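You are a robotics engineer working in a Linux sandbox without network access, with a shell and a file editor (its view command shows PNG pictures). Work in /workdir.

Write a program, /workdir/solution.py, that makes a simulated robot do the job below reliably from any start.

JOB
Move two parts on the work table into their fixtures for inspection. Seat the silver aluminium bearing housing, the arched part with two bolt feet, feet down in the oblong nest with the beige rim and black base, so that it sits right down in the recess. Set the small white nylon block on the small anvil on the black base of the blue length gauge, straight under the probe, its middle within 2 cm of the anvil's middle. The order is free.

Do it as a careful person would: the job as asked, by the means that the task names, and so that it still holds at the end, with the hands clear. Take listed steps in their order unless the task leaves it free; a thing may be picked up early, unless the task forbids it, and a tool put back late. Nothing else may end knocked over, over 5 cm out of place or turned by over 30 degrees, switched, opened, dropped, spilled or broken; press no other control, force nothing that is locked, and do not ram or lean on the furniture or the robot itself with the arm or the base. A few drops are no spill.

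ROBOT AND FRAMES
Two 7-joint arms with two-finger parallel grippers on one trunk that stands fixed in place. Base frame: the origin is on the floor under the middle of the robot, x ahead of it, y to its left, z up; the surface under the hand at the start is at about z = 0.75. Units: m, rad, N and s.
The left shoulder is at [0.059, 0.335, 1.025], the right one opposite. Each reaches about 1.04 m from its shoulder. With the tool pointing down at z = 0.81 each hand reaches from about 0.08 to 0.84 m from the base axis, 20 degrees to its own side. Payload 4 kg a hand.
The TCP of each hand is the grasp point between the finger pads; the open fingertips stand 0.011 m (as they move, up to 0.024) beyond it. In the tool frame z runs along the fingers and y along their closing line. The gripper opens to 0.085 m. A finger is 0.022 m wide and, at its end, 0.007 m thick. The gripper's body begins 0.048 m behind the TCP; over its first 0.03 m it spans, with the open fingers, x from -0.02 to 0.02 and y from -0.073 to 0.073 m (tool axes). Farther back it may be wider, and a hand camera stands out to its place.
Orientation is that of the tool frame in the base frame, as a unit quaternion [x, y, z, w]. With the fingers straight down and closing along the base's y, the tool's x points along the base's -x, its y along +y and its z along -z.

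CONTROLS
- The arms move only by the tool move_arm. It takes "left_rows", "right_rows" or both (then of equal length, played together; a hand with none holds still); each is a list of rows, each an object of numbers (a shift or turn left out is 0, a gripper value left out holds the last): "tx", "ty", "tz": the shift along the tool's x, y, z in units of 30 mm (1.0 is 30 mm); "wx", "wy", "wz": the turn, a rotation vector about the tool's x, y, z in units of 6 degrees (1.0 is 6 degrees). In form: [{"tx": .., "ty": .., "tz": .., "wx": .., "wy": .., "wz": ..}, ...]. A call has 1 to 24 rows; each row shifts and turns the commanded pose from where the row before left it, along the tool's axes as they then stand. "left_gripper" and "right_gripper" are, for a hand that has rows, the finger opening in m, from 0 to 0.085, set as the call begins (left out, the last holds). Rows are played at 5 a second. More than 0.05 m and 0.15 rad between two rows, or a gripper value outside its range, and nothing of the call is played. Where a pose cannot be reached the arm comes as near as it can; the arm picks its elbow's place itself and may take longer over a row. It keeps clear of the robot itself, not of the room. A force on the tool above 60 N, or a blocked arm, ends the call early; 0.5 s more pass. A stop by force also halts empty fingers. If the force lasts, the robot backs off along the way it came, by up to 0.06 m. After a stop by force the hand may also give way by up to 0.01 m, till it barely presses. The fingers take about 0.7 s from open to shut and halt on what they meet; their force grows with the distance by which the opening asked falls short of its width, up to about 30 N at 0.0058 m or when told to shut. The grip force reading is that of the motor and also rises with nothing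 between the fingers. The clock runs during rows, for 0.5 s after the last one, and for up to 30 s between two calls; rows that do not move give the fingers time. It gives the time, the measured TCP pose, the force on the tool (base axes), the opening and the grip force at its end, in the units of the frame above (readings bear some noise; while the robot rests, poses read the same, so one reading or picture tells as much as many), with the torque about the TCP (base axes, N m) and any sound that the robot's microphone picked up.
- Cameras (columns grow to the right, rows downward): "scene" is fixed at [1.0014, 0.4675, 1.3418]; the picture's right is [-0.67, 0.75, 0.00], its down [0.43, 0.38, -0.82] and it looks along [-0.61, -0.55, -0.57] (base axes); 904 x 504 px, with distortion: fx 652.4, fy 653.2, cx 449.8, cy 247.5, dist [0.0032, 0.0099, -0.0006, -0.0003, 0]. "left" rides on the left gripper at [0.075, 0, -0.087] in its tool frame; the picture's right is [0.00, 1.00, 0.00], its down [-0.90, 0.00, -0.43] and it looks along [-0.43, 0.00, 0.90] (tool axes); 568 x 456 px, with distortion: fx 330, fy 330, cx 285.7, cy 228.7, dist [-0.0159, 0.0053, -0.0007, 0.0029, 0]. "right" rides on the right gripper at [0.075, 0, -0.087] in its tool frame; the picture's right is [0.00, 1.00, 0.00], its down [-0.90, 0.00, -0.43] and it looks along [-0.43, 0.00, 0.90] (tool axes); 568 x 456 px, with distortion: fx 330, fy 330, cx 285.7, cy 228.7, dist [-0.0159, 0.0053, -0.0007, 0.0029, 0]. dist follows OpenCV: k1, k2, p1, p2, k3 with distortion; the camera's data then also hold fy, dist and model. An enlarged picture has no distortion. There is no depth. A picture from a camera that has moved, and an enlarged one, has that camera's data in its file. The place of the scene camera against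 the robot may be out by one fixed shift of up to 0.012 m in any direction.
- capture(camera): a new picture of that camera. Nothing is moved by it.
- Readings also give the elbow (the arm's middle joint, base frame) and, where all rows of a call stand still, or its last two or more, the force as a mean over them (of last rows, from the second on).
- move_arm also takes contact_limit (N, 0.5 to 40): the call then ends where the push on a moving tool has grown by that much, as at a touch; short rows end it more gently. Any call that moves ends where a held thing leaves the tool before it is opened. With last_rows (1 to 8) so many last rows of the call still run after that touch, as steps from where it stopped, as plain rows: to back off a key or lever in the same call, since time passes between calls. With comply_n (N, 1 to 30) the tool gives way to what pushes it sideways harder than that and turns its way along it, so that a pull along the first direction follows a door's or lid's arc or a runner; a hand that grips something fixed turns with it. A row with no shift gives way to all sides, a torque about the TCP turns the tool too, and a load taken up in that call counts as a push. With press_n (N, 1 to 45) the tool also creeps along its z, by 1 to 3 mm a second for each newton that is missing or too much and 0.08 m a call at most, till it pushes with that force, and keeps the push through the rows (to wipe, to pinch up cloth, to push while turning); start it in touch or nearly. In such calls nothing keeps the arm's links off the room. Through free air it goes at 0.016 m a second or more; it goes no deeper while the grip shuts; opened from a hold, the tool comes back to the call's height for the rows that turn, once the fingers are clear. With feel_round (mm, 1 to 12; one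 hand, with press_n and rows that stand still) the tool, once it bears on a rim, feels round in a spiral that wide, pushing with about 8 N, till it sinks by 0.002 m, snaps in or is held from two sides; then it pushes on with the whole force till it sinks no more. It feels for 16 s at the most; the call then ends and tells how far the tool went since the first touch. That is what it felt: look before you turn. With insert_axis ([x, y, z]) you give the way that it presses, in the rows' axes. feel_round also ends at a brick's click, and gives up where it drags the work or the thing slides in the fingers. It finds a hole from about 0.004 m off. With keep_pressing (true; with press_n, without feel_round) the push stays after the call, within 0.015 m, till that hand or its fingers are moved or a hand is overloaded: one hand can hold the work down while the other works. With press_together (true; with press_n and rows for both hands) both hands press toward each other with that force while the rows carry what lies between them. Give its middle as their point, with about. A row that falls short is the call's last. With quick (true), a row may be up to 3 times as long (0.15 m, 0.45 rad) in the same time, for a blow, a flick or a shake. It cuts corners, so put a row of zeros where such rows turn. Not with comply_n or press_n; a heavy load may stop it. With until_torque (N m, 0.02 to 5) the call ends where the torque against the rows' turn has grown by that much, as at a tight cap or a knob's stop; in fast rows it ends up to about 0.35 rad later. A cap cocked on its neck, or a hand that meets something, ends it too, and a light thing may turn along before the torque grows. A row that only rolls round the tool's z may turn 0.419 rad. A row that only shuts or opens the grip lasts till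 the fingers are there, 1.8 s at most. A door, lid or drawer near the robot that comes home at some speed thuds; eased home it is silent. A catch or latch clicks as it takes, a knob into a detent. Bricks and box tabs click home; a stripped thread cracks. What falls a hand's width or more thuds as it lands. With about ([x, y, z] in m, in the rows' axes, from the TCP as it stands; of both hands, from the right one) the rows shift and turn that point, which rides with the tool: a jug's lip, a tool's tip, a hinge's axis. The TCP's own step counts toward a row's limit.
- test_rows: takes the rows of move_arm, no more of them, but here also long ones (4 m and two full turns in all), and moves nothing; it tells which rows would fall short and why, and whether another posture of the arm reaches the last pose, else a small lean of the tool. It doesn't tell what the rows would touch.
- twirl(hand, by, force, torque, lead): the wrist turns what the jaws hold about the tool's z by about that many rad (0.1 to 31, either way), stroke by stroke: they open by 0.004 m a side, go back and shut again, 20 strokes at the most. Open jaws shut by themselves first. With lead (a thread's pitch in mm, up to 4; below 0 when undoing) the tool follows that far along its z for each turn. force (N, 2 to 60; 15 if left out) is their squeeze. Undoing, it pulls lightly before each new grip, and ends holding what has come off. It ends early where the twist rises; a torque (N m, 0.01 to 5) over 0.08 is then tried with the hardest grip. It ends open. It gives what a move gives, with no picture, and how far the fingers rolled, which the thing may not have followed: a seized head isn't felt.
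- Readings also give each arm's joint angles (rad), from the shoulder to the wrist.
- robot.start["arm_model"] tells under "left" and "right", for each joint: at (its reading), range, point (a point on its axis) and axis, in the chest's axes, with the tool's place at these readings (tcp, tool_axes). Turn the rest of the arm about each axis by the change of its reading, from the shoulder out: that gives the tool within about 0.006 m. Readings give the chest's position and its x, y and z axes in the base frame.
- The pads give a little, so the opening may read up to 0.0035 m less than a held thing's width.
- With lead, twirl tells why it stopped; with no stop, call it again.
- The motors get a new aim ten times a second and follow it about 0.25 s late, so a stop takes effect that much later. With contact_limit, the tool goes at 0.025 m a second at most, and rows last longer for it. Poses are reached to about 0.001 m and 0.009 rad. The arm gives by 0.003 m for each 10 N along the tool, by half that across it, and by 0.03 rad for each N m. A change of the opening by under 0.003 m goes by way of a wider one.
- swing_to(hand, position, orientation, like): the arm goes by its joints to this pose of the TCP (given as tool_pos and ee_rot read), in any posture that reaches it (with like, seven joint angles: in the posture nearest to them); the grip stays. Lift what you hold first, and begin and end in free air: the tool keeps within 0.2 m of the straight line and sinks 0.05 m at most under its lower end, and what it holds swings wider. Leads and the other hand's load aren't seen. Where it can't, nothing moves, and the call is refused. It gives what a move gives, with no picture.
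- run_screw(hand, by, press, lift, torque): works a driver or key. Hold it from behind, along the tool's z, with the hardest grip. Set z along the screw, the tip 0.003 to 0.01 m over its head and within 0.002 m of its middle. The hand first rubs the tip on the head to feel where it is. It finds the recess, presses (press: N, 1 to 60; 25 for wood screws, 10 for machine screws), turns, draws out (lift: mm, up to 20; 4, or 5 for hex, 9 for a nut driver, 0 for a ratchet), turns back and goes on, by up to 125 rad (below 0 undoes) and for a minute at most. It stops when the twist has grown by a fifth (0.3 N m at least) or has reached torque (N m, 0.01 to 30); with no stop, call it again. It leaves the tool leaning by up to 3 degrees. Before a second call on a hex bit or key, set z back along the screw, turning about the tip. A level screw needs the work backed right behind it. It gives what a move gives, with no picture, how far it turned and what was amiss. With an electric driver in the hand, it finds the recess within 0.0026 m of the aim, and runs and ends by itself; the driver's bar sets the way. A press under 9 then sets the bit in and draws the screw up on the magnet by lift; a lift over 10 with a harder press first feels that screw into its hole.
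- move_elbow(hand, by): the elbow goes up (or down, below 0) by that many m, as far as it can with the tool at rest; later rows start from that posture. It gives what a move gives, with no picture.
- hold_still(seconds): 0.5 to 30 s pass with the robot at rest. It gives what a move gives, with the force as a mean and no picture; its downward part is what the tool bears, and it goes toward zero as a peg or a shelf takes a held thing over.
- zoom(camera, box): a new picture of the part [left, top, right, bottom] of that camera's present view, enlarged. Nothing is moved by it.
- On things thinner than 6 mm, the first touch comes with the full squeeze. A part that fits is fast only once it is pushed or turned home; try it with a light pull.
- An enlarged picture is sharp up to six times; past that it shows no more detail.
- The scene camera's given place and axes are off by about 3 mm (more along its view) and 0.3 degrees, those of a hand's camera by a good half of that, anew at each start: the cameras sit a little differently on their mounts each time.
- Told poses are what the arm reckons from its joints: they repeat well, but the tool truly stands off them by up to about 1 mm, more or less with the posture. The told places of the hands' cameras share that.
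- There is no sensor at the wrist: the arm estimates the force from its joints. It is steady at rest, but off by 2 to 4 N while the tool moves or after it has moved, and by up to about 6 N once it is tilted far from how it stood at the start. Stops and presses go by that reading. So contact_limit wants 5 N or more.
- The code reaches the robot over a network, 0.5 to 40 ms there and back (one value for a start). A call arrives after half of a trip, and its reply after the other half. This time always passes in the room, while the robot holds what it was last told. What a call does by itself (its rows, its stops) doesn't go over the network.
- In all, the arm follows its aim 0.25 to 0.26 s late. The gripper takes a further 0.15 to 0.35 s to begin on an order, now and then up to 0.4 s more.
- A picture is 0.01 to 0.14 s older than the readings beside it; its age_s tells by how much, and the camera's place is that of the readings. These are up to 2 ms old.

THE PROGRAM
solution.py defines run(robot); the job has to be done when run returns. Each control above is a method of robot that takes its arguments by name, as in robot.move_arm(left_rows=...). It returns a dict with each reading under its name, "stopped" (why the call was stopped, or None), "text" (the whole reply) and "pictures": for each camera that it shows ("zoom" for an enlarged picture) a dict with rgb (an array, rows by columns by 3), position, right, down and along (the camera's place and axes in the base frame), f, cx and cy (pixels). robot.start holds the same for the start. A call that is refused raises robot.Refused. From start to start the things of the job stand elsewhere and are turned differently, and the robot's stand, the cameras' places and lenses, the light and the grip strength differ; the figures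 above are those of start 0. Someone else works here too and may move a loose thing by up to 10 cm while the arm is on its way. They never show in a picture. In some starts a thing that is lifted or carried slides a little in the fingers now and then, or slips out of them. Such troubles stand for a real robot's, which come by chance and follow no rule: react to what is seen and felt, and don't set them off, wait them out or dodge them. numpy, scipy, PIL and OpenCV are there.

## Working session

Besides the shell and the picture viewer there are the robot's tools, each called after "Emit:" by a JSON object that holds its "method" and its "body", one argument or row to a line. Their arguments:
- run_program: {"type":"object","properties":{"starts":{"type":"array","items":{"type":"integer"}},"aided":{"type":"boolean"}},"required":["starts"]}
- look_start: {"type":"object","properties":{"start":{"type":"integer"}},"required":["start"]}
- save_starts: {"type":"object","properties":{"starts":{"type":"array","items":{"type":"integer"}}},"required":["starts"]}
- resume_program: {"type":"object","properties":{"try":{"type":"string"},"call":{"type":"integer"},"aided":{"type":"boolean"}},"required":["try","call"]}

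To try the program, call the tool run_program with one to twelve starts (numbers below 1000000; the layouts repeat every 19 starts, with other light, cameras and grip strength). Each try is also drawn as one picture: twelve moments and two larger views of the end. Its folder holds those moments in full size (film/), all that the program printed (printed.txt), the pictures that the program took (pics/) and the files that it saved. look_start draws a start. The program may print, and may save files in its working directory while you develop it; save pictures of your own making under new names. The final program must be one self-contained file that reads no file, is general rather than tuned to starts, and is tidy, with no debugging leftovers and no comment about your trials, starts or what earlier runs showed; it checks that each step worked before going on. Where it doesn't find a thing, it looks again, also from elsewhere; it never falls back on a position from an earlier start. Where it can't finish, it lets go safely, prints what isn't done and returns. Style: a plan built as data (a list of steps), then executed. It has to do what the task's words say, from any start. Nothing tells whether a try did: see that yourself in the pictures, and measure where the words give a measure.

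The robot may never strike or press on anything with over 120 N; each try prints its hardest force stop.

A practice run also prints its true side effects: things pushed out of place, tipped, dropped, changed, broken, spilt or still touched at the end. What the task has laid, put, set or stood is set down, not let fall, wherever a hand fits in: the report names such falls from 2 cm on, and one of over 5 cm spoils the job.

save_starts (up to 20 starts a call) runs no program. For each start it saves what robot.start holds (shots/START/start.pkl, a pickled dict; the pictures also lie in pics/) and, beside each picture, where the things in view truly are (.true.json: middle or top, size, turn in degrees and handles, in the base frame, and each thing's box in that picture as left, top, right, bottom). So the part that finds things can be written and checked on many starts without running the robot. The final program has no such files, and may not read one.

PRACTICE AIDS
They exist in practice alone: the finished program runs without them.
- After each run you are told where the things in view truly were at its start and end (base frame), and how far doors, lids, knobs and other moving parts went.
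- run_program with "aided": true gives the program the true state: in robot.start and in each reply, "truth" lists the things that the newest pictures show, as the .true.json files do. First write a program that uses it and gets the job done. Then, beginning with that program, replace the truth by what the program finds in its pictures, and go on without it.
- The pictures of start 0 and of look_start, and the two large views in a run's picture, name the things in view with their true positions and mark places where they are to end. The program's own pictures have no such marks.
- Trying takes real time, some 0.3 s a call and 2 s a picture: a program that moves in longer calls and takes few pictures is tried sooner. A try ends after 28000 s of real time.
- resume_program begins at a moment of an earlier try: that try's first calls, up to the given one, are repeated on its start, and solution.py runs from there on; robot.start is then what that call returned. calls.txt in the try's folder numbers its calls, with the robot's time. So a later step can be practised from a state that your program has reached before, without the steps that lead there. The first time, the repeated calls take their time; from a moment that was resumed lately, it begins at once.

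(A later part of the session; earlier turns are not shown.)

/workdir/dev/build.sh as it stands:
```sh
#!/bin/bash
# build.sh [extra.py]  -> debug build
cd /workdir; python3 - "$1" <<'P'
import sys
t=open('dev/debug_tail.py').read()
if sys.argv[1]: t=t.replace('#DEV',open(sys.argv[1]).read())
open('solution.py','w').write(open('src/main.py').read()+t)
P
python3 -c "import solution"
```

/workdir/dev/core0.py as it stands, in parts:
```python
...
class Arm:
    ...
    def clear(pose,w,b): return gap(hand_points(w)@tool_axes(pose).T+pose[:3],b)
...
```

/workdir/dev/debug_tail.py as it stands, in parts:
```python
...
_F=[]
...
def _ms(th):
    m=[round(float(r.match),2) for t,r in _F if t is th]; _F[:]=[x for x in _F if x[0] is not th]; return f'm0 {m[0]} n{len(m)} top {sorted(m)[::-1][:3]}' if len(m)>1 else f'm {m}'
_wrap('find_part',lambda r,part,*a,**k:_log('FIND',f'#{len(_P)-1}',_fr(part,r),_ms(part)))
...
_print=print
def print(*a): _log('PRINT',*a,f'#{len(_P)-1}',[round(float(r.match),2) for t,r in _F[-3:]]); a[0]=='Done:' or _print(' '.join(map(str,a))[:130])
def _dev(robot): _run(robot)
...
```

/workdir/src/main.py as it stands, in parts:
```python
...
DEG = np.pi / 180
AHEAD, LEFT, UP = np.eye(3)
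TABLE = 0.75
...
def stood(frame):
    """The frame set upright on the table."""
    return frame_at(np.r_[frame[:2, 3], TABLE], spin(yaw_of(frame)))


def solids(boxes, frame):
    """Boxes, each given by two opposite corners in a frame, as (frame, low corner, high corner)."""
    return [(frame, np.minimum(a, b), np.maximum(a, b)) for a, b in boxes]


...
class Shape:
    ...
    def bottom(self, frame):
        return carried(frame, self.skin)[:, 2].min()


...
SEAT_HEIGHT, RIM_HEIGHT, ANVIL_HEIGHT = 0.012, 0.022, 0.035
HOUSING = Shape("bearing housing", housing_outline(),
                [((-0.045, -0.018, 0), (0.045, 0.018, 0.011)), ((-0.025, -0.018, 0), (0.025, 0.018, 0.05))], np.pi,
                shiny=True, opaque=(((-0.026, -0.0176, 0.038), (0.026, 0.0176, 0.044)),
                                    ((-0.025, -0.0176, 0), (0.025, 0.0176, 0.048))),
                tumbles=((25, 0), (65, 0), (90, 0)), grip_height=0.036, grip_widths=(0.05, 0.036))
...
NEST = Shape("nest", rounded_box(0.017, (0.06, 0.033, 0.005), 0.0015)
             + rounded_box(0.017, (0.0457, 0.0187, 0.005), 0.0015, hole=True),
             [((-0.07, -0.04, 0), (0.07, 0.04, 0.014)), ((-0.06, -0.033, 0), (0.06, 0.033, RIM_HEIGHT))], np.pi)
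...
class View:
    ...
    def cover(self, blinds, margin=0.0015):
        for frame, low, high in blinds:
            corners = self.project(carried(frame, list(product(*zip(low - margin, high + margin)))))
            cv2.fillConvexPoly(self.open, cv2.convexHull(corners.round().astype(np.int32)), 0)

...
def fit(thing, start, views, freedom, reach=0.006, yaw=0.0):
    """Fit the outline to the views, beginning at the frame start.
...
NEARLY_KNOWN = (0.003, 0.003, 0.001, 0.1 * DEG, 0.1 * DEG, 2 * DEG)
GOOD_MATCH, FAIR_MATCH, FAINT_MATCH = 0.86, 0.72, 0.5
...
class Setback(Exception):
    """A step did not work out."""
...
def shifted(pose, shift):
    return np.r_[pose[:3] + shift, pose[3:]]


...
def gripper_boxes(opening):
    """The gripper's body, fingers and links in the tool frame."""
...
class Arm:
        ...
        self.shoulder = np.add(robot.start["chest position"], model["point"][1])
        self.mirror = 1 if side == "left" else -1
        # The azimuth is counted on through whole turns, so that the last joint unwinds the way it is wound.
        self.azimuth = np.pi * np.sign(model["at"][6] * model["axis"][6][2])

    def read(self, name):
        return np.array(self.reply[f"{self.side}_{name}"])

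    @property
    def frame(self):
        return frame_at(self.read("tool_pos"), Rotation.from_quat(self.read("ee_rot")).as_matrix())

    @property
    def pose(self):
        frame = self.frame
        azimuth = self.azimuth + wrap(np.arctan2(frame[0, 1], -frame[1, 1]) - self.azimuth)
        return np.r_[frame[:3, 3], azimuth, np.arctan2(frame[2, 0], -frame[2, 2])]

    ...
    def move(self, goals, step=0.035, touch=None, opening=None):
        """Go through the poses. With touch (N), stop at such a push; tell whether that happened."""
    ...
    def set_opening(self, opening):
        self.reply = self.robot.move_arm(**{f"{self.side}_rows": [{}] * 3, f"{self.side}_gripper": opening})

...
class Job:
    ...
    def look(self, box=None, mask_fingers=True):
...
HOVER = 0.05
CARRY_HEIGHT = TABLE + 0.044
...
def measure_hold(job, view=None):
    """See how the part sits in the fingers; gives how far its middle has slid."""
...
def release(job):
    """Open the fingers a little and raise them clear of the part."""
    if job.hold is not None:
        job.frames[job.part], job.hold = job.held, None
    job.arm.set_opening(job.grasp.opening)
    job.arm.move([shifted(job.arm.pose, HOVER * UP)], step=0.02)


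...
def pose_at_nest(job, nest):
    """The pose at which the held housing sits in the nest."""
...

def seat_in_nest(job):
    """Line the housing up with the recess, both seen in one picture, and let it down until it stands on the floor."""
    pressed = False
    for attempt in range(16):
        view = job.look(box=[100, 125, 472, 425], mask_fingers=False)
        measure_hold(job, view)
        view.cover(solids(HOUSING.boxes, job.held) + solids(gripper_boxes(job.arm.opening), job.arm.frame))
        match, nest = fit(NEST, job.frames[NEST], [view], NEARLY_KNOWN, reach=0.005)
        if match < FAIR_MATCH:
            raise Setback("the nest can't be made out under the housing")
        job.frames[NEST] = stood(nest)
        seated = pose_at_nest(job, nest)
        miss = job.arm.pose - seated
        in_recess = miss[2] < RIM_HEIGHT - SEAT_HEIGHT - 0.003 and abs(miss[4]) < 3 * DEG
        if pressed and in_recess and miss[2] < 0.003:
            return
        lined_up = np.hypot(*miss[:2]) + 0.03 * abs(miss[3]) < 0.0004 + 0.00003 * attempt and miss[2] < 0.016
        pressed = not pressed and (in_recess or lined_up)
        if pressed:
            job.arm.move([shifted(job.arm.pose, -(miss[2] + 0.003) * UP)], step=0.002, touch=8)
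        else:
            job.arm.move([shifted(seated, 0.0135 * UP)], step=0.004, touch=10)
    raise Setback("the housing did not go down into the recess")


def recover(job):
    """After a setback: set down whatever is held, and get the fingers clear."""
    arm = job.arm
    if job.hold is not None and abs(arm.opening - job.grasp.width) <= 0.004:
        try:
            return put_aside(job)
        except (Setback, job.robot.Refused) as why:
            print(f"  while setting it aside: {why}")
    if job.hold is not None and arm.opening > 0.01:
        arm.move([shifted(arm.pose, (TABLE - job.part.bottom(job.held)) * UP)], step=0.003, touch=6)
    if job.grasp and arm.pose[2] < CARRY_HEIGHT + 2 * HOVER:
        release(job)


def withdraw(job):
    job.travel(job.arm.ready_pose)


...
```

```bash
cd /workdir && python3 - <<'P'
s=open('src/main.py').read()
a=s.index('def seat_in_nest(job):'); b=s.index('def recover(job):')
s=s[:a]+'''def miss_at_nest(job):
    """How far the hand is from the pose that seats the housing, by one picture of both the housing and the nest."""
    view = job.look(box=[100, 125, 472, 425], mask_fingers=False)
    measure_hold(job, view)
    view.cover(solids(HOUSING.boxes, job.held) + solids(gripper_boxes(job.arm.opening), job.arm.frame))
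    match, nest = fit(NEST, job.frames[NEST], [view], NEARLY_KNOWN, reach=0.005)
    if match < FAIR_MATCH:
        raise Setback("the nest can't be made out under the housing")
    job.frames[NEST] = stood(nest)
    return job.arm.pose - pose_at_nest(job, nest)


def line_up_with_nest(job, miss):
    """Bring the housing just over the recess. The arm overshoots small moves, so its corrections are damped."""
    arm = job.arm
    for _ in range(3):
        hover = shifted(arm.pose - miss, (RIM_HEIGHT - SEAT_HEIGHT + 0.003) * UP)
        arm.move([np.r_[arm.pose[:2], max(arm.pose[2], hover[2]), arm.pose[3:]], hover], step=0.004, touch=10)
        for gain in (0.6, 0.4):
            arm.move([arm.pose + gain * (hover - arm.pose)], touch=10)
        miss = miss_at_nest(job)
        if np.hypot(*miss[:2]) < 0.0012 and abs(miss[3]) < 1 * DEG and abs(miss[4]) < 2 * DEG:
            break
    return miss


def seat_in_nest(job):
    """Let the housing down into the recess; where it catches on the rim, feel it in."""
    miss = miss_at_nest(job)
    for _ in range(4):
        height = line_up_with_nest(job, miss)[2]
        job.arm.move([shifted(job.arm.pose, -(height + 0.003) * UP)], step=0.001, touch=8)
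        miss = miss_at_nest(job)
        if miss[2] > 0.002:
            job.arm.feel_down()
            miss = miss_at_nest(job)
        if miss[2] < 0.003:
            return
    raise Setback("the housing did not go down into the recess")


'''+s[b:]
s=s.replace('''    @property
    def ready_pose(self):''','''    def feel_down(self):
        self.reply = self.robot.move_arm(**{f"{self.side}_rows": [{}] * 2}, press_n=8, feel_round=2,
                                         insert_axis=(-self.frame[2, :3]).tolist())

    @property
    def ready_pose(self):''')
open('src/main.py','w').write(s)
P
dev/build.sh
```

```text
(no output)
```

Emit:
{"method": "run_program", "body": {
  "starts": [0,1,3,9,11,16],
  "aided": true
}}

```text
start 0: the program ran to its end; ended at 163 s after 103 calls; force stops 0; side effects: none; picture: runs/009_start0/film.png
truly, at the start (base frame, m): aluminium bearing housing middle [0.618, 0.243, 0.775], turned 93.0 degrees; housing nest top [0.58, -0.12, 0.762], turned -90.0 degrees; housing nest middle [0.58, -0.12, 0.761], turned -90.0 degrees; white nylon block middle [0.643, -0.165, 0.758], turned -94.0 degrees; gauge anvil top [0.65, -0.285, 0.785], turned -90.0 degrees; gauge probe middle [0.65, -0.285, 0.975], slid to 0.0 (shut 0.0, open 0.11); white measure button middle [0.556, -0.32, 0.776], slid to -0.0 (shut 0.0, open 0.004); green wheel button middle [0.565, -0.445, 0.814], slid to -0.0 (shut 0.0, open 0.004); red stop button middle [0.565, -0.5, 0.814], slid to -0.0 (shut 0.0, open 0.004); rusty spigot middle [0.532, 0.25, 0.765], turned -90.0 degrees; steel spigot middle [0.522, 0.04, 0.765], turned -90.0 degrees; blue cycle button middle [0.565, -0.555, 0.814], slid to -0.0 (shut 0.0, open 0.004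); yellow reset button middle [0.624, -0.555, 0.814], slid to -0.0 (shut 0.0, open 0.004); hatch switch middle [0.565, -0.625, 0.822], turned to 0.0 degrees (shut 0.0, open 90.0)
truly, at the end (base frame, m): aluminium bearing housing middle [0.58, -0.12, 0.787], turned 90.0 degrees; housing nest top [0.58, -0.12, 0.762], turned -90.0 degrees; housing nest middle [0.58, -0.12, 0.761], turned -90.0 degrees; white nylon block middle [0.654, -0.285, 0.793], turned -41.0 degrees; gauge anvil top [0.65, -0.285, 0.785], turned -90.0 degrees; steel spigot middle [0.522, 0.04, 0.765], turned -90.0 degrees; green wheel button middle [0.565, -0.445, 0.814], slid to -0.0 (shut 0.0, open 0.004); red stop button middle [0.565, -0.5, 0.814], slid to -0.0 (shut 0.0, open 0.004); rusty spigot middle [0.532, 0.25, 0.765], turned -90.0 degrees; blue cycle button middle [0.565, -0.555, 0.814], slid to -0.0 (shut 0.0, open 0.004); gauge probe middle [0.65, -0.285, 0.975], slid to 0.0 (shut 0.0, open 0.11); hatch switch middle [0.565, -0.625, 0.822], turned to 0.0 degrees (shut 0.0, open 90.0); white measure button middle [0.556, -0.32, 0.776], slid to -0.0 (shut 0.0, open 0.004); yellow reset button middle [0.624, -0.555, 0.814], slid to -0.0 (shut 0.0, open 0.004)
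truly, parts that move: gauge probe slides from 0 (shut) to 110 (open) mm: 0 at the start, 0 to 0 on the way, 0 at the end; white measure button slides from 0 (shut) to 4 (open) mm: -0 at the start, -0 to -0 on the way, -0 at the end; green wheel button slides from 0 (shut) to 4 (open) mm: -0 at the start, -0 to -0 on the way, -0 at the end; red stop button slides from 0 (shut) to 4 (open) mm: -0 at the start, -0 to -0 on the way, -0 at the end; blue cycle button slides from 0 (shut) to 4 (open) mm: -0 at the start, -0 to -0 on the way, -0 at the end; yellow reset button slides from 0 (shut) to 4 (open) mm: -0 at the start, -0 to -0 on the way, -0 at the end; hatch switch turns from 0 (shut) to 90 (open) degrees: 0 at the start, 0 to 0 on the way, 0 at the end; main switch turns from 0 (shut) to 90 (open) degrees: 90 at the start, 90 to 90 on the way, 90 at the end
Trying to set the nylon block on the anvil: the block has to be grasped anew to pass under the probe
Trying to seat the bearing housing in the nest: the bearing housing is no longer where it was

start 1: the program ran to its end; ended at 124 s after 73 calls; force stops 0; side effects: none; picture: runs/009_start1/film.png
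truly, at the start (base frame, m): aluminium bearing housing middle [0.578, 0.251, 0.775], turned 76.0 degrees; housing nest top [0.63, -0.02, 0.762], turned -90.0 degrees; housing nest middle [0.63, -0.02, 0.761], turned -90.0 degrees; white nylon block middle [0.909, 0.265, 0.758], turned -147.0 degrees; gauge anvil top [0.7, -0.185, 0.785], turned -90.0 degrees; gauge probe middle [0.7, -0.185, 0.975], slid to 0.0 (shut 0.0, open 0.11); white measure button middle [0.606, -0.22, 0.776], slid to -0.0 (shut 0.0, open 0.004); green wheel button middle [0.615, -0.345, 0.814], slid to -0.0 (shut 0.0, open 0.004); steel spigot middle [0.595, 0.14, 0.765], turned -90.0 degrees; rusty spigot middle [0.605, 0.35, 0.765], turned -90.0 degrees; red stop button middle [0.615, -0.4, 0.814], slid to -0.0 (shut 0.0, open 0.004); blue cycle button middle [0.615, -0.455, 0.814], slid to -0.0 (shut 0.0, open 0.004); yellow reset button middle [0.674, -0.455, 0.814], slid to -0.0 (shut 0.0, open 0.004); hatch switch middle [0.615, -0.525, 0.822], turned to 0.0 degrees (shut 0.0, open 90.0)
truly, at the end (base frame, m): aluminium bearing housing middle [0.63, -0.02, 0.787], turned -90.0 degrees; housing nest top [0.63, -0.02, 0.762], turned -90.0 degrees; housing nest middle [0.63, -0.02, 0.761], turned -90.0 degrees; white nylon block middle [0.702, -0.185, 0.793], turned 146.0 degrees; gauge anvil top [0.7, -0.185, 0.785], turned -90.0 degrees; steel spigot middle [0.595, 0.14, 0.765], turned -90.0 degrees; gauge probe middle [0.7, -0.185, 0.975], slid to 0.0 (shut 0.0, open 0.11); blue cycle button middle [0.615, -0.455, 0.814], slid to -0.0 (shut 0.0, open 0.004); hatch switch middle [0.615, -0.525, 0.822], turned to 0.0 degrees (shut 0.0, open 90.0); red stop button middle [0.615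, -0.4, 0.814], slid to -0.0 (shut 0.0, open 0.004); green wheel button middle [0.615, -0.345, 0.814], slid to -0.0 (shut 0.0, open 0.004); chuck switch middle [0.615, -0.605, 0.822], turned to 0.0 degrees (shut 0.0, open 90.0); rusty spigot middle [0.605, 0.35, 0.765], turned -90.0 degrees
truly, parts that move: gauge probe slides from 0 (shut) to 110 (open) mm: 0 at the start, 0 to 0 on the way, 0 at the end; white measure button slides from 0 (shut) to 4 (open) mm: -0 at the start, -0 to -0 on the way, -0 at the end; green wheel button slides from 0 (shut) to 4 (open) mm: -0 at the start, -0 to -0 on the way, -0 at the end; red stop button slides from 0 (shut) to 4 (open) mm: -0 at the start, -0 to -0 on the way, -0 at the end; blue cycle button slides from 0 (shut) to 4 (open) mm: -0 at the start, -0 to -0 on the way, -0 at the end; yellow reset button slides from 0 (shut) to 4 (open) mm: -0 at the start, -0 to -0 on the way, -0 at the end; hatch switch turns from 0 (shut) to 90 (open) degrees: 0 at the start, 0 to 0 on the way, 0 at the end; chuck switch turns from 0 (shut) to 90 (open) degrees: 0 at the start, 0 to 0 on the way, 0 at the end

start 3: the program ran to its end; ended at 118 s after 72 calls; force stops 0; side effects: none; picture: runs/009_start3/film.png
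truly, at the start (base frame, m): aluminium bearing housing middle [0.739, 0.146, 0.775], turned 151.0 degrees; housing nest top [0.68, -0.12, 0.762], turned -90.0 degrees; housing nest middle [0.68, -0.12, 0.761], turned -90.0 degrees; white nylon block middle [0.984, 0.165, 0.758], turned -94.0 degrees; gauge anvil top [0.75, -0.285, 0.785], turned -90.0 degrees; gauge probe middle [0.75, -0.285, 0.975], slid to 0.0 (shut 0.0, open 0.11); white measure button middle [0.656, -0.32, 0.776], slid to -0.0 (shut 0.0, open 0.004); rusty spigot middle [0.702, 0.25, 0.765], turned -90.0 degrees; steel spigot middle [0.692, 0.04, 0.765], turned -90.0 degrees
truly, at the end (base frame, m): aluminium bearing housing middle [0.68, -0.12, 0.787], turned 90.0 degrees; housing nest top [0.68, -0.12, 0.762], turned -90.0 degrees; housing nest middle [0.68, -0.12, 0.761], turned -90.0 degrees; white nylon block middle [0.752, -0.287, 0.793], turned -127.0 degrees; gauge anvil top [0.75, -0.285, 0.785], turned -90.0 degrees; steel spigot middle [0.692, 0.04, 0.765], turned -90.0 degrees; rusty spigot middle [0.702, 0.25, 0.765], turned -90.0 degrees; green wheel button middle [0.665, -0.445, 0.814], slid to -0.0 (shut 0.0, open 0.004); red stop button middle [0.665, -0.5, 0.814], slid to -0.0 (shut 0.0, open 0.004); blue cycle button middle [0.665, -0.555, 0.814], slid to -0.0 (shut 0.0, open 0.004)
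truly, parts that move: gauge probe slides from 0 (shut) to 110 (open) mm: 0 at the start, 0 to 0 on the way, 0 at the end; white measure button slides from 0 (shut) to 4 (open) mm: -0 at the start, -0 to -0 on the way, -0 at the end; green wheel button slides from 0 (shut) to 4 (open) mm: -0 at the start, -0 to -0 on the way, -0 at the end; red stop button slides from 0 (shut) to 4 (open) mm: -0 at the start, -0 to -0 on the way, -0 at the end; blue cycle button slides from 0 (shut) to 4 (open) mm: -0 at the start, -0 to -0 on the way, -0 at the end; yellow reset button slides from 0 (shut) to 4 (open) mm: -0 at the start, -0 to -0 on the way, -0 at the end; second table drawer slides from 0 (shut) to 340 (open) mm: 0 at the start, 0 to 0 on the way, 0 at the end; third table drawer slides from 0 (shut) to 340 (open) mm: 0 at the start, 0 to 0 on the way, 0 at the end

start 9: the program ran to its end; ended at 149 s after 108 calls; force stops 0; side effects: none; picture: runs/009_start9/film.png
truly, at the start (base frame, m): aluminium bearing housing middle [0.699, 0.219, 0.775], turned -69.0 degrees; housing nest top [0.58, -0.12, 0.762], turned -90.0 degrees; housing nest middle [0.58, -0.12, 0.761], turned -90.0 degrees; white nylon block middle [0.689, -0.17, 0.758], turned 150.0 degrees; gauge anvil top [0.65, -0.285, 0.785], turned -90.0 degrees; gauge probe middle [0.65, -0.285, 0.975], slid to 0.0 (shut 0.0, open 0.11); steel spigot middle [0.551, 0.04, 0.765], turned -90.0 degrees; white measure button middle [0.556, -0.32, 0.776], slid to -0.0 (shut 0.0, open 0.004); rusty spigot middle [0.561, 0.25, 0.765], turned -90.0 degrees; green wheel button middle [0.565, -0.445, 0.814], slid to -0.0 (shut 0.0, open 0.004); red stop button middle [0.565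, -0.5, 0.814], slid to -0.0 (shut 0.0, open 0.004); blue cycle button middle [0.565, -0.555, 0.814], slid to -0.0 (shut 0.0, open 0.004); yellow reset button middle [0.624, -0.555, 0.814], slid to -0.0 (shut 0.0, open 0.004); hatch switch middle [0.565, -0.625, 0.822], turned to 0.0 degrees (shut 0.0, open 90.0)
truly, at the end (base frame, m): aluminium bearing housing middle [0.58, -0.12, 0.787], turned -90.0 degrees; housing nest top [0.58, -0.12, 0.762], turned -90.0 degrees; housing nest middle [0.58, -0.12, 0.761], turned -90.0 degrees; white nylon block middle [0.651, -0.285, 0.793], turned -131.0 degrees; gauge anvil top [0.65, -0.285, 0.785], turned -90.0 degrees; steel spigot middle [0.551, 0.04, 0.765], turned -90.0 degrees; green wheel button middle [0.565, -0.445, 0.814], slid to -0.0 (shut 0.0, open 0.004); red stop button middle [0.565, -0.5, 0.814], slid to -0.0 (shut 0.0, open 0.004); blue cycle button middle [0.565, -0.555, 0.814], slid to -0.0 (shut 0.0, open 0.004); rusty spigot middle [0.561, 0.25, 0.765], turned -90.0 degrees; gauge probe middle [0.65, -0.285, 0.975], slid to 0.0 (shut 0.0, open 0.11); hatch switch middle [0.565, -0.625, 0.822], turned to 0.0 degrees (shut 0.0, open 90.0); white measure button middle [0.556, -0.32, 0.776], slid to -0.0 (shut 0.0, open 0.004); yellow reset button middle [0.624, -0.555, 0.814], slid to -0.0 (shut 0.0, open 0.004); chuck switch middle [0.565, -0.705, 0.822], turned to 0.0 degrees (shut 0.0, open 90.0)
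truly, parts that move: gauge probe slides from 0 (shut) to 110 (open) mm: 0 at the start, 0 to 0 on the way, 0 at the end; white measure button slides from 0 (shut) to 4 (open) mm: -0 at the start, -0 to -0 on the way, -0 at the end; green wheel button slides from 0 (shut) to 4 (open) mm: -0 at the start, -0 to -0 on the way, -0 at the end; red stop button slides from 0 (shut) to 4 (open) mm: -0 at the start, -0 to -0 on the way, -0 at the end; blue cycle button slides from 0 (shut) to 4 (open) mm: -0 at the start, -0 to -0 on the way, -0 at the end; yellow reset button slides from 0 (shut) to 4 (open) mm: -0 at the start, -0 to -0 on the way, -0 at the end; hatch switch turns from 0 (shut) to 90 (open) degrees: 0 at the start, 0 to 0 on the way, 0 at the end; chuck switch turns from 0 (shut) to 90 (open) degrees: 0 at the start, 0 to 0 on the way, 0 at the end
Trying to set the nylon block on the anvil: stopped in row 4 (left hand): the held thing left the tool; the commanded pose is now 
Trying to seat the bearing housing in the nest: the bearing housing is no longer where it was
Trying to seat the bearing housing in the nest: stopped in row 8 (left hand): the held thing left the tool; the commanded pose is

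start 11: the program ran to its end; ended at 136 s after 97 calls; force stops 0; side effects: none; picture: runs/009_start11/film.png
truly, at the start (base frame, m): aluminium bearing housing middle [0.752, 0.255, 0.775], turned -18.0 degrees; housing nest top [0.68, -0.02, 0.762], turned -90.0 degrees; housing nest middle [0.68, -0.02, 0.761], turned -90.0 degrees; white nylon block middle [0.923, 0.076, 0.758], turned -85.0 degrees; gauge anvil top [0.75, -0.185, 0.785], turned -90.0 degrees; gauge probe middle [0.75, -0.185, 0.975], slid to 0.0 (shut 0.0, open 0.11); white measure button middle [0.656, -0.22, 0.776], slid to -0.0 (shut 0.0, open 0.004); green wheel button middle [0.665, -0.345, 0.814], slid to -0.0 (shut 0.0, open 0.004); blue cycle button middle [0.665, -0.455, 0.814], slid to -0.0 (shut 0.0, open 0.004); first table drawer middle [0.47, 0.616, 0.63], slid to 0.0 (shut 0.0, open 0.34); yellow reset button middle [0.724, -0.455, 0.814], slid to -0.0 (shut 0.0, open 0.004); hatch switch middle [0.665, -0.525, 0.822], turned to 0.0 degrees (shut 0.0, open 90.0); main switch middle [0.762, -0.525, 0.821], turned to 90.0 degrees (shut 0.0, open 90.0)
truly, at the end (base frame, m): aluminium bearing housing middle [0.68, -0.02, 0.787], turned -90.0 degrees; housing nest top [0.68, -0.02, 0.762], turned -90.0 degrees; housing nest middle [0.68, -0.02, 0.761], turned -90.0 degrees; white nylon block middle [0.752, -0.183, 0.793], turned -122.0 degrees; gauge anvil top [0.75, -0.185, 0.785], turned -90.0 degrees; gauge probe middle [0.75, -0.185, 0.975], slid to 0.0 (shut 0.0, open 0.11); steel spigot middle [0.802, 0.14, 0.765], turned -90.0 degrees; hatch switch middle [0.665, -0.525, 0.822], turned to 0.0 degrees (shut 0.0, open 90.0); green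 wheel button middle [0.665, -0.345, 0.814], slid to -0.0 (shut 0.0, open 0.004)
truly, parts that move: gauge probe slides from 0 (shut) to 110 (open) mm: 0 at the start, 0 to 0 on the way, 0 at the end; white measure button slides from 0 (shut) to 4 (open) mm: -0 at the start, -0 to -0 on the way, -0 at the end; green wheel button slides from 0 (shut) to 4 (open) mm: -0 at the start, -0 to -0 on the way, -0 at the end; blue cycle button slides from 0 (shut) to 4 (open) mm: -0 at the start, -0 to -0 on the way, -0 at the end; first table drawer slides from 0 (shut) to 340 (open) mm: 0 at the start, 0 to 0 on the way, 0 at the end; yellow reset button slides from 0 (shut) to 4 (open) mm: -0 at the start, -0 to -0 on the way, -0 at the end; hatch switch turns from 0 (shut) to 90 (open) degrees: 0 at the start, 0 to 0 on the way, 0 at the end; main switch turns from 0 (shut) to 90 (open) degrees: 90 at the start, 90 to 90 on the way, 90 at the end
Trying to set the nylon block on the anvil: stopped in row 12 (left hand): the held thing left the tool; the commanded pose is now
Trying to set the nylon block on the anvil: the fingers don't hold the nylon block by its sides
  while letting go: stopped in row 3 (left hand): the held thing left the tool; the commanded pose is now the measured one

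start 16: the program ran to its end; ended at 108 s after 70 calls; force stops 0; side effects: none; picture: runs/009_start16/film.png
truly, at the start (base frame, m): aluminium bearing housing middle [0.587, 0.145, 0.775], turned 157.0 degrees; housing nest top [0.58, -0.22, 0.762], turned -90.0 degrees; housing nest middle [0.58, -0.22, 0.761], turned -90.0 degrees; white nylon block middle [0.955, 0.005, 0.758], turned 99.0 degrees; gauge anvil top [0.65, -0.385, 0.785], turned -90.0 degrees; gauge probe middle [0.65, -0.385, 0.975], slid to 0.0 (shut 0.0, open 0.11); rusty spigot middle [0.68, 0.05, 0.765], turned -90.0 degrees; white measure button middle [0.556, -0.42, 0.776], slid to -0.0 (shut 0.0, open 0.004); green wheel button middle [0.565, -0.545, 0.814], slid to -0.0 (shut 0.0, open 0.004); steel spigot middle [0.67, -0.16, 0.765], turned -90.0 degrees; steel spigot middle [0.722, 0.325, 0.783], turned -90.0 degrees; red stop button middle [0.565, -0.6, 0.814], slid to -0.0 (shut 0.0, open 0.004); brass spigot middle [0.79, 0.325, 0.783], turned -90.0 degrees; steel spigot middle [0.722, 0.397, 0.783], turned -90.0 degrees; blue cycle button middle [0.565, -0.655, 0.814], slid to -0.0 (shut 0.0, open 0.004); parts pallet middle [0.822, 0.325, 0.765], turned -90.0 degrees
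truly, at the end (base frame, m): aluminium bearing housing middle [0.58, -0.22, 0.787], turned 90.0 degrees; housing nest top [0.58, -0.22, 0.762], turned -90.0 degrees; housing nest middle [0.58, -0.22, 0.761], turned -90.0 degrees; white nylon block middle [0.651, -0.386, 0.793], turned 44.0 degrees; gauge anvil top [0.65, -0.385, 0.785], turned -90.0 degrees; gauge probe middle [0.65, -0.385, 0.975], slid to 0.0 (shut 0.0, open 0.11); rusty spigot middle [0.68, 0.05, 0.765], turned -90.0 degrees; green wheel button middle [0.565, -0.545, 0.814], slid to -0.0 (shut 0.0, open 0.004); white measure button middle [0.556, -0.42, 0.776], slid to -0.0 (shut 0.0, open 0.004); red stop button middle [0.565, -0.6, 0.814], slid to -0.0 (shut 0.0, open 0.004); blue cycle button middle [0.565, -0.655, 0.814], slid to -0.0 (shut 0.0, open 0.004); steel spigot middle [0.722, 0.325, 0.783], turned -90.0 degrees; steel spigot middle [0.67, -0.16, 0.765], turned -90.0 degrees; hatch switch middle [0.565, -0.725, 0.822], turned to 0.0 degrees (shut 0.0, open 90.0); yellow reset button middle [0.624, -0.655, 0.814], slid to -0.0 (shut 0.0, open 0.004)
truly, parts that move: gauge probe slides from 0 (shut) to 110 (open) mm: 0 at the start, 0 to 0 on the way, 0 at the end; white measure button slides from 0 (shut) to 4 (open) mm: -0 at the start, -0 to -0 on the way, -0 at the end; green wheel button slides from 0 (shut) to 4 (open) mm: -0 at the start, -0 to -0 on the way, -0 at the end; red stop button slides from 0 (shut) to 4 (open) mm: -0 at the start, -0 to -0 on the way, -0 at the end; blue cycle button slides from 0 (shut) to 4 (open) mm: -0 at the start, -0 to -0 on the way, -0 at the end; hatch switch turns from 0 (shut) to 90 (open) degrees: 0 at the start, 0 to 0 on the way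, 0 at the end; yellow reset button slides from 0 (shut) to 4 (open) mm: -0 at the start, -0 to -0 on the way, -0 at the end; main switch turns from 0 (shut) to 90 (open) degrees: 90 at the start, 90 to 90 on the way, 90 at the end
```

```bash
cd /workdir && cat > dev/lg.sh <<'E'
#!/bin/bash
grep -v '^ *[0-9.]*  \.' /workdir/runs/$1/log.txt | grep -v 'Done:\|CLUT' | sed 's/  */ /g; s/truelean/tl/; s/nylon b/B/; s/ bearing \[/ H [/' | cut -c1-170
E
chmod +x dev/lg.sh; dev/lg.sh 009_start0; echo; dev/lg.sh 009_start11 | head -32
```

```text
 16.5 FIND #3 H [0.62 0.244 0.775] yaw 93.0 lean 0.0 ERR [1.9 0.9 0. ] tl 0 m0 0.99 n5 top [0.99, 0.63, 0.54]
 16.5 FIND #3 B [ 0.645 -0.164 0.763] yaw 84.9 lean 23.3 ERR [1.9 0.5 4.5] tl 0 m0 0.8 n10 top [0.88, 0.8, 0.7]
 16.5 SPIG [array([0.524, 0.041]), array([0.534, 0.251]), array([ 1.065, -0.036]), array([ 0.696, -0.49 ])] [0.92, 0.66, 0.56, 0.51, 0.46, 0.44, 0.38, 0.34] N m0 0.91 n4 
 31.1 FIND #5 B [ 0.643 -0.164 0.758] yaw 85.8 lean 0.0 ERR [-0.3 0.7 0. ] tl 0 m [0.91]
 31.1 OFFSET [ -7.1 121. 0.5] 0.0 m [0.89]
 46.0 TRACK #6 [-0.5 -1.7 -0. ] m [0.92]
 48.8 TRACK #7 [ 0.1 0. -0. ] m [0.94]
 51.1 HOLD #8 slid 1.1 lt 14.8 B [ 0.642 -0.167 0.758] yaw 85.7 lean 0.2 ERR [-0.7 -1.1 -0.2] tl 0 m []
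 52.5 HOLD #9 slid 6.2 lt 19.0 B [ 0.643 -0.167 0.807] yaw 86.3 lean 4.4 ERR [ 0.6 -0.9 5.8] tl 1 m []
 52.5 PRINT Trying to set the Block on the anvil: the block has to be grasped anew to pass under the probe #9 [0.08, 0.1, 0.07]
 55.5 HOLD #10 slid 6.5 lt 18.6 B [ 0.752 -0.14 0.797] yaw 106.0 lean 1.0 ERR [-0.2 -0.6 -0.3] tl 4 m []
 76.1 FIND #12 B [ 0.753 -0.138 0.758] yaw 106.2 lean 0.0 ERR [-0.5 0.2 0. ] tl 0 m [0.96]
 76.1 OFFSET [104.3 146. 0. ] 0.0 m [0.95]
 79.3 TRACK #13 [-0.8 0.9 0. ] m [0.95]
 82.1 TRACK #14 [-0. 0.3 0. ] m [0.95]
 84.6 HOLD #15 slid 1.1 lt 59.9 B [ 0.749 -0.137 0.758] yaw 105.6 lean 0.2 ERR [-1.6 1.7 0.4] tl 0 m []
 86.0 HOLD #16 slid 4.3 lt 60.1 B [ 0.749 -0.137 0.797] yaw 105.9 lean 0.2 ERR [-0.8 1.8 2.4] tl 7 m []
 89.2 HOLD #17 slid 0.7 lt 60.1 B [ 0.662 -0.169 0.802] yaw 138.0 lean 0.4 ERR [-2.1 1.1 1.8] tl 6 m []
 95.5 HOLD #18 slid 0.4 lt 60.1 B [ 0.654 -0.284 0.804] yaw 138.0 lean 0.4 ERR [-1.3 1. 1.9] tl 6 m []
 103.4 FIND #20 B [ 0.653 -0.284 0.794] yaw 139.2 lean 0.6 ERR [-0.8 0.6 0.8] tl 0 m [0.95]
 103.4 OFFSET [ 3.6 0.6 35.4] 0.6 m [0.79]
 108.7 FIND #22 H [0.618 0.243 0.775] yaw 93.0 lean 0.0 ERR [-0. -0. 0.] tl 0 m [0.98]
 108.7 OFFSET [362.4 -36.7 0. ] 0.0 m [0.0]
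 112.4 PRINT Trying to seat the bearing housing in the nest: the bearing housing is no longer where it was #23 [0.92, 0.92, 0.11]
 119.4 FIND #25 H [0.613 0.186 0.775] yaw 98.5 lean 0.0 ERR [ 0.3 -0.3 0. ] tl 0 m0 0.11 n7 top [0.98, 0.52, 0.48]
 119.4 OFFSET [305.1 -31.9 0. ] 0.0 m [0.0]
 123.5 TRACK #26 [-0.7 0.7 -0. ] m [0.96]
 126.3 TRACK #27 [-0.3 0.1 -0. ] m [0.96]
 127.8 HOLD #28 slid 1.6 lt 30.3 H [0.611 0.186 0.775] yaw 98.4 lean 0.4 ERR [-1.1 0.4 -0.1] tl 0 m []
 129.2 HOLD #29 slid 0.6 lt 30.5 H [0.612 0.187 0.819] yaw 98.5 lean 0.6 ERR [-1.4 0.7 0.1] tl 0 m []
 129.2 MISS [ 28.77 306.08 31.97 8.33 -0.41] m []
 134.4 HOLD #30 slid 0.6 lt 30.6 H [ 0.581 -0.119 0.818] yaw 90.4 lean 0.4 ERR [-1.6 1.1 -0.6] tl 0 m []
 134.4 HOLD #31 slid 0.3 lt 30.9 H [ 0.581 -0.119 0.819] yaw 89.9 lean 0.7 ERR [-0.6 1. -0.3] tl 0 m []
 134.4 MISS [ 2.51 0.25 31.81 0.02 -0.6 ] m [0.94]
 138.3 HOLD #32 slid 1.1 lt 30.4 H [ 0.579 -0.12 0.799] yaw 90.2 lean 0.5 ERR [-0.9 0.8 -0.9] tl 1 m []
 138.3 MISS [-0.06 -0.76 12.04 0.33 0.43] m [0.94]
 140.8 HOLD #33 slid 0.7 lt 29.9 H [ 0.579 -0.12 0.794] yaw 90.4 lean 1.4 ERR [-0.8 0.4 -1. ] tl 2 m []
 140.8 MISS [0.12 0.28 6.84 0.48 1.33] m [0.94]
 147.0 HOLD #34 slid 2.2 lt 30.4 H [ 0.579 -0.119 0.787] yaw 89.8 lean 0.9 ERR [-1.1 1.2 0.1] tl 0 m []
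 147.0 MISS [-0.3 0.68 -0.11 -0.12 0.72] m [0.94]
 153.7 FIND #36 H [ 0.58 -0.12 0.787] yaw 89.9 lean 0.7 ERR [-0.1 -0.1 -0.4] tl 0 m [0.98]
 153.7 OFFSET [ 0.2 0.1 11.4] 0.7 m [0.99]
 157.1 FIND #38 B [ 0.653 -0.284 0.794] yaw 138.9 lean 0.5 ERR [-0.8 0.8 1.4] tl 0 m [0.95]
 157.1 OFFSET [ 3.3 0.7 35.7] 0.5 m [0.79]
 160.7 FIND #40 H [ 0.58 -0.12 0.786] yaw 89.9 lean 0.7 ERR [-0.3 -0.1 -0.5] tl 0 m [0.98]
 160.7 OFFSET [ 0.2 0.1 11.3] 0.7 m [0.99]

 17.5 FIND #3 H [0.75 0.258 0.775] yaw 161.5 lean 0.0 ERR [-2.4 2.7 0. ] tl 0 m0 0.98 n5 top [0.98, 0.52, 0.52]
 17.5 FIND #3 B [0.921 0.08 0.758] yaw 95.2 lean 0.0 ERR [-2.4 3.6 0. ] tl 0 m0 0.9 n5 top [0.9, 0.62, 0.53]
 17.5 SPIG [array([0.8 , 0.143]), array([0.809, 0.353])] [0.89, 0.86, 0.36, 0.34, 0.32, 0.32, 0.27, 0.26] N m0 0.93 n4 top [0.93, 0.91, 0.59] G m0 0.98 n4 top [0.98, 0.49
 33.4 FIND #5 B [0.92 0.077 0.758] yaw 95.1 lean 0.0 ERR [-2.5 1.3 0. ] tl 0 m [0.98]
 33.4 OFFSET [172.5 259.5 0. ] 0.0 m [0.0]
 36.7 TRACK #6 [-0.5 -0.7 -0. ] m [0.95]
 39.5 TRACK #7 [ 0.2 -0.5 -0. ] m [0.95]
 41.8 HOLD #8 slid 1.1 lt 59.8 B [0.92 0.078 0.759] yaw 95.1 lean 0.3 ERR [-3.1 0.6 -0.2] tl 0 m []
 43.2 HOLD #9 slid 0.3 lt 59.8 B [0.92 0.077 0.803] yaw 95.2 lean 0.4 ERR [-3.1 0.2 0.6] tl 0 m []
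 46.2 PRINT Trying to set the Block on the anvil: stopped in row 12 (left hand): the held thing left the tool; the commanded pose is now the measured one #9 [0.91, 0.91]
 53.7 FIND #11 B [ 0.815 -0.026 0.758] yaw 81.0 lean 0.0 ERR [-1.8 2.1 0. ] tl 0 m0 0.09 n6 top [0.98, 0.62, 0.53]
 53.7 OFFSET [ 68. 157.3 0.6] 0.0 m [0.94]
 57.5 TRACK #12 [-0.3 0.3 -0. ] m [0.95]
 60.3 TRACK #13 [-0.2 -0.4 -0. ] m [0.95]
 62.0 HOLD #14 slid 7.4 lt 60.2 B [ 0.815 -0.033 0.758] yaw 97.7 lean 0.7 ERR [-2.4 2. 0.4] tl 0 m []
 63.4 PRINT Trying to set the Block on the anvil: the fingers don't hold the nylon block by its sides #14 [0.91, 0.91, 0.92]
 64.3 PRINT while letting go: stopped in row 3 (left hand): the held thing left the tool; the commanded pose is now the measured one #14 [0.91, 0.91, 0.92]
 68.3 FIND #16 B [ 0.813 -0.001 0.758] yaw 32.7 lean 0.0 ERR [-3. 0.8 0. ] tl 0 m0 0.02 n6 top [0.96, 0.57, 0.55]
 68.3 OFFSET [ 67.7 181.2 -0.3] 0.0 m [0.92]
 71.2 TRACK #17 [0. 0.3 0. ] m [0.95]
 74.0 TRACK #18 [-0.4 -0.4 0. ] m [0.95]
 75.7 HOLD #19 slid 0.7 lt 60.1 B [ 0.812 -0.002 0.758] yaw 32.1 lean 0.2 ERR [-3.1 1.2 0. ] tl 0 m []
 77.0 HOLD #20 slid 0.2 lt 60.2 B [ 0.812 -0.002 0.802] yaw 32.1 lean 0.3 ERR [-2.8 1.2 -0.2] tl 0 m []
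 79.8 HOLD #21 slid 2.8 lt 60.5 B [ 0.758 -0.067 0.8 ] yaw 58.1 lean 0.7 ERR [-3.3 1. 0.9] tl 2 m []
 86.2 HOLD #22 slid 0.2 lt 60.5 B [ 0.749 -0.183 0.803] yaw 58.2 lean 0.2 ERR [-3.1 1.4 -0.2] tl 2 m []
 93.8 FIND #24 B [ 0.749 -0.181 0.794] yaw 58.2 lean 1.4 ERR [-2.9 1.6 0.7] tl 0 m [0.93]
 93.8 OFFSET [ 1.6 2.3 34.8] 1.4 m [0.79]
 98.3 FIND #26 H [0.749 0.256 0.775] yaw 161.8 lean 0.0 ERR [-2.8 0.8 0. ] tl 0 m [0.98]
 98.3 OFFSET [274.7 -72. 0.2] 0.0 m [0.83]
 100.5 TRACK #27 [ 0.1 -0.3 0. ] m [0.96]
 103.2 TRACK #28 [ 0. -0.3 0. ] m [0.96]
 104.9 HOLD #29 slid 0.6 lt 30.5 H [0.75 0.256 0.775] yaw 162.0 lean 0.5 ERR [-2. -0.3 0.1] tl 0 m []
```

View /workdir/runs/009_start0/film.png

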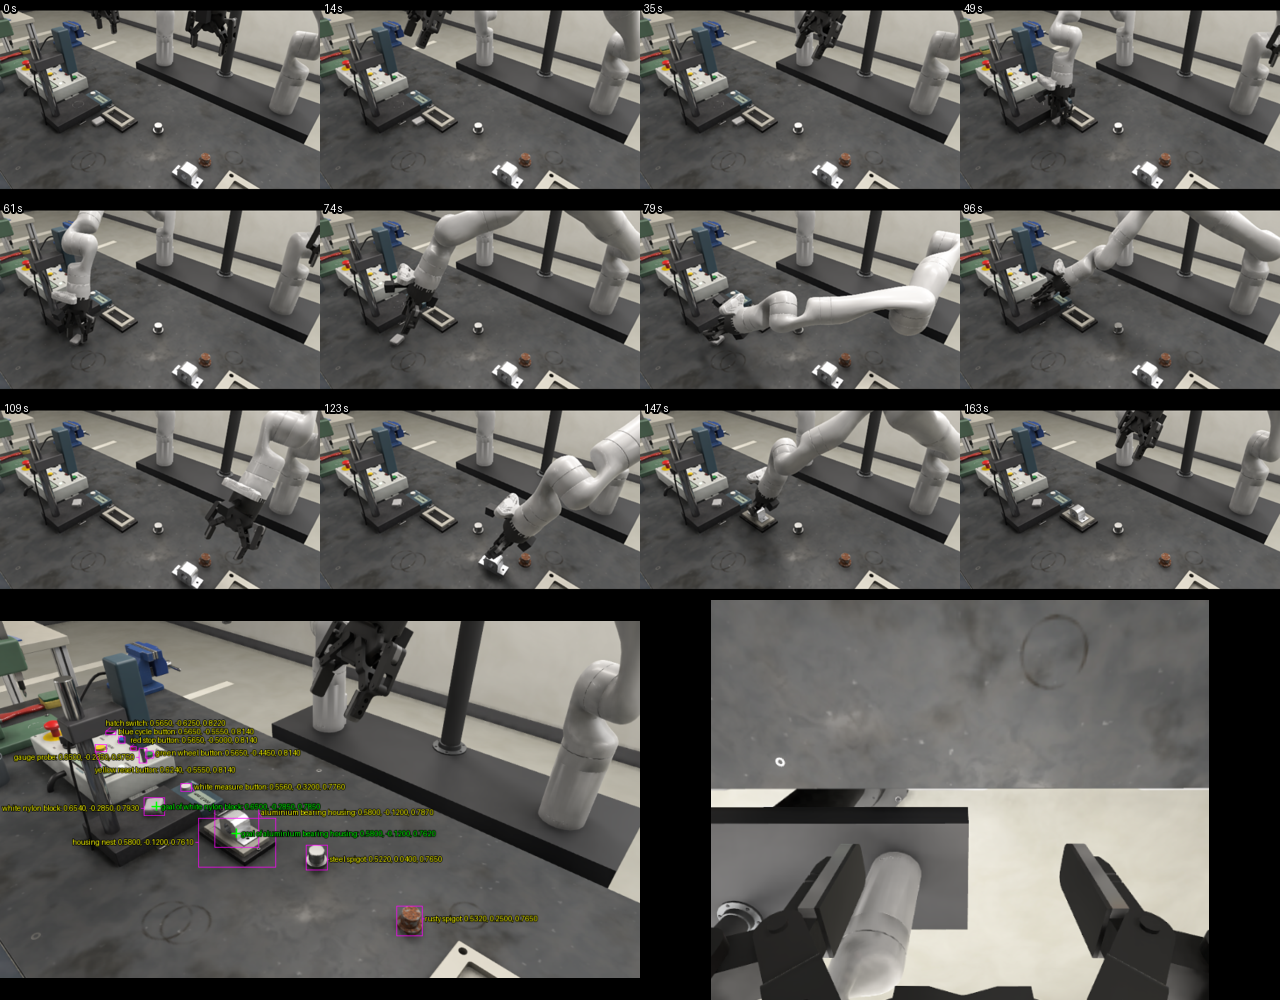

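```bash
cd /workdir && python3 - <<'P'
s=open('src/main.py').read()
a=s.index('def recover(job):'); b=s.index('def withdraw(job):')
s=s[:a]+'''def still_holds(job):
    if job.hold is not None:
        job.arm.set_opening(0.0)
    return job.hold is not None and job.arm.opening > 0.01


def put_straight_down(job):
    job.arm.move([shifted(job.arm.pose, (TABLE - job.part.bottom(job.held)) * UP)], step=0.003, touch=6)
    release(job)


def recover(job):
    """After a setback: set down whatever is held, and get the fingers clear."""
    for put_down in (put_aside, put_straight_down):
        try:
            if still_holds(job):
                return put_down(job)
        except (Setback, job.robot.Refused) as why:
            print(f"  while setting it down: {why}")
    if job.hold is not None or job.grasp and job.arm.pose[2] < CARRY_HEIGHT + HOVER:
        release(job)


'''+s[b:]
open('src/main.py','w').write(s)
t=open('dev/debug_tail.py').read()
t=t.replace("for t,r in _F if t is th]; _F[:]=[x for x in _F if x[0] is not th]","for t,r in _F if t.name==th.name]; _F[:]=[x for x in _F if x[0].name!=th.name]")
t=t.replace("a[0]=='Done:' or _print(' '.join(map(str,a))[:130])","a[0]=='Done:' or _print(' '.join(map(str,a)).replace('Trying to ','')[:110])")
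open('dev/debug_tail.py','w').write(t)
P
dev/build.sh
```

```text
(no output)
```

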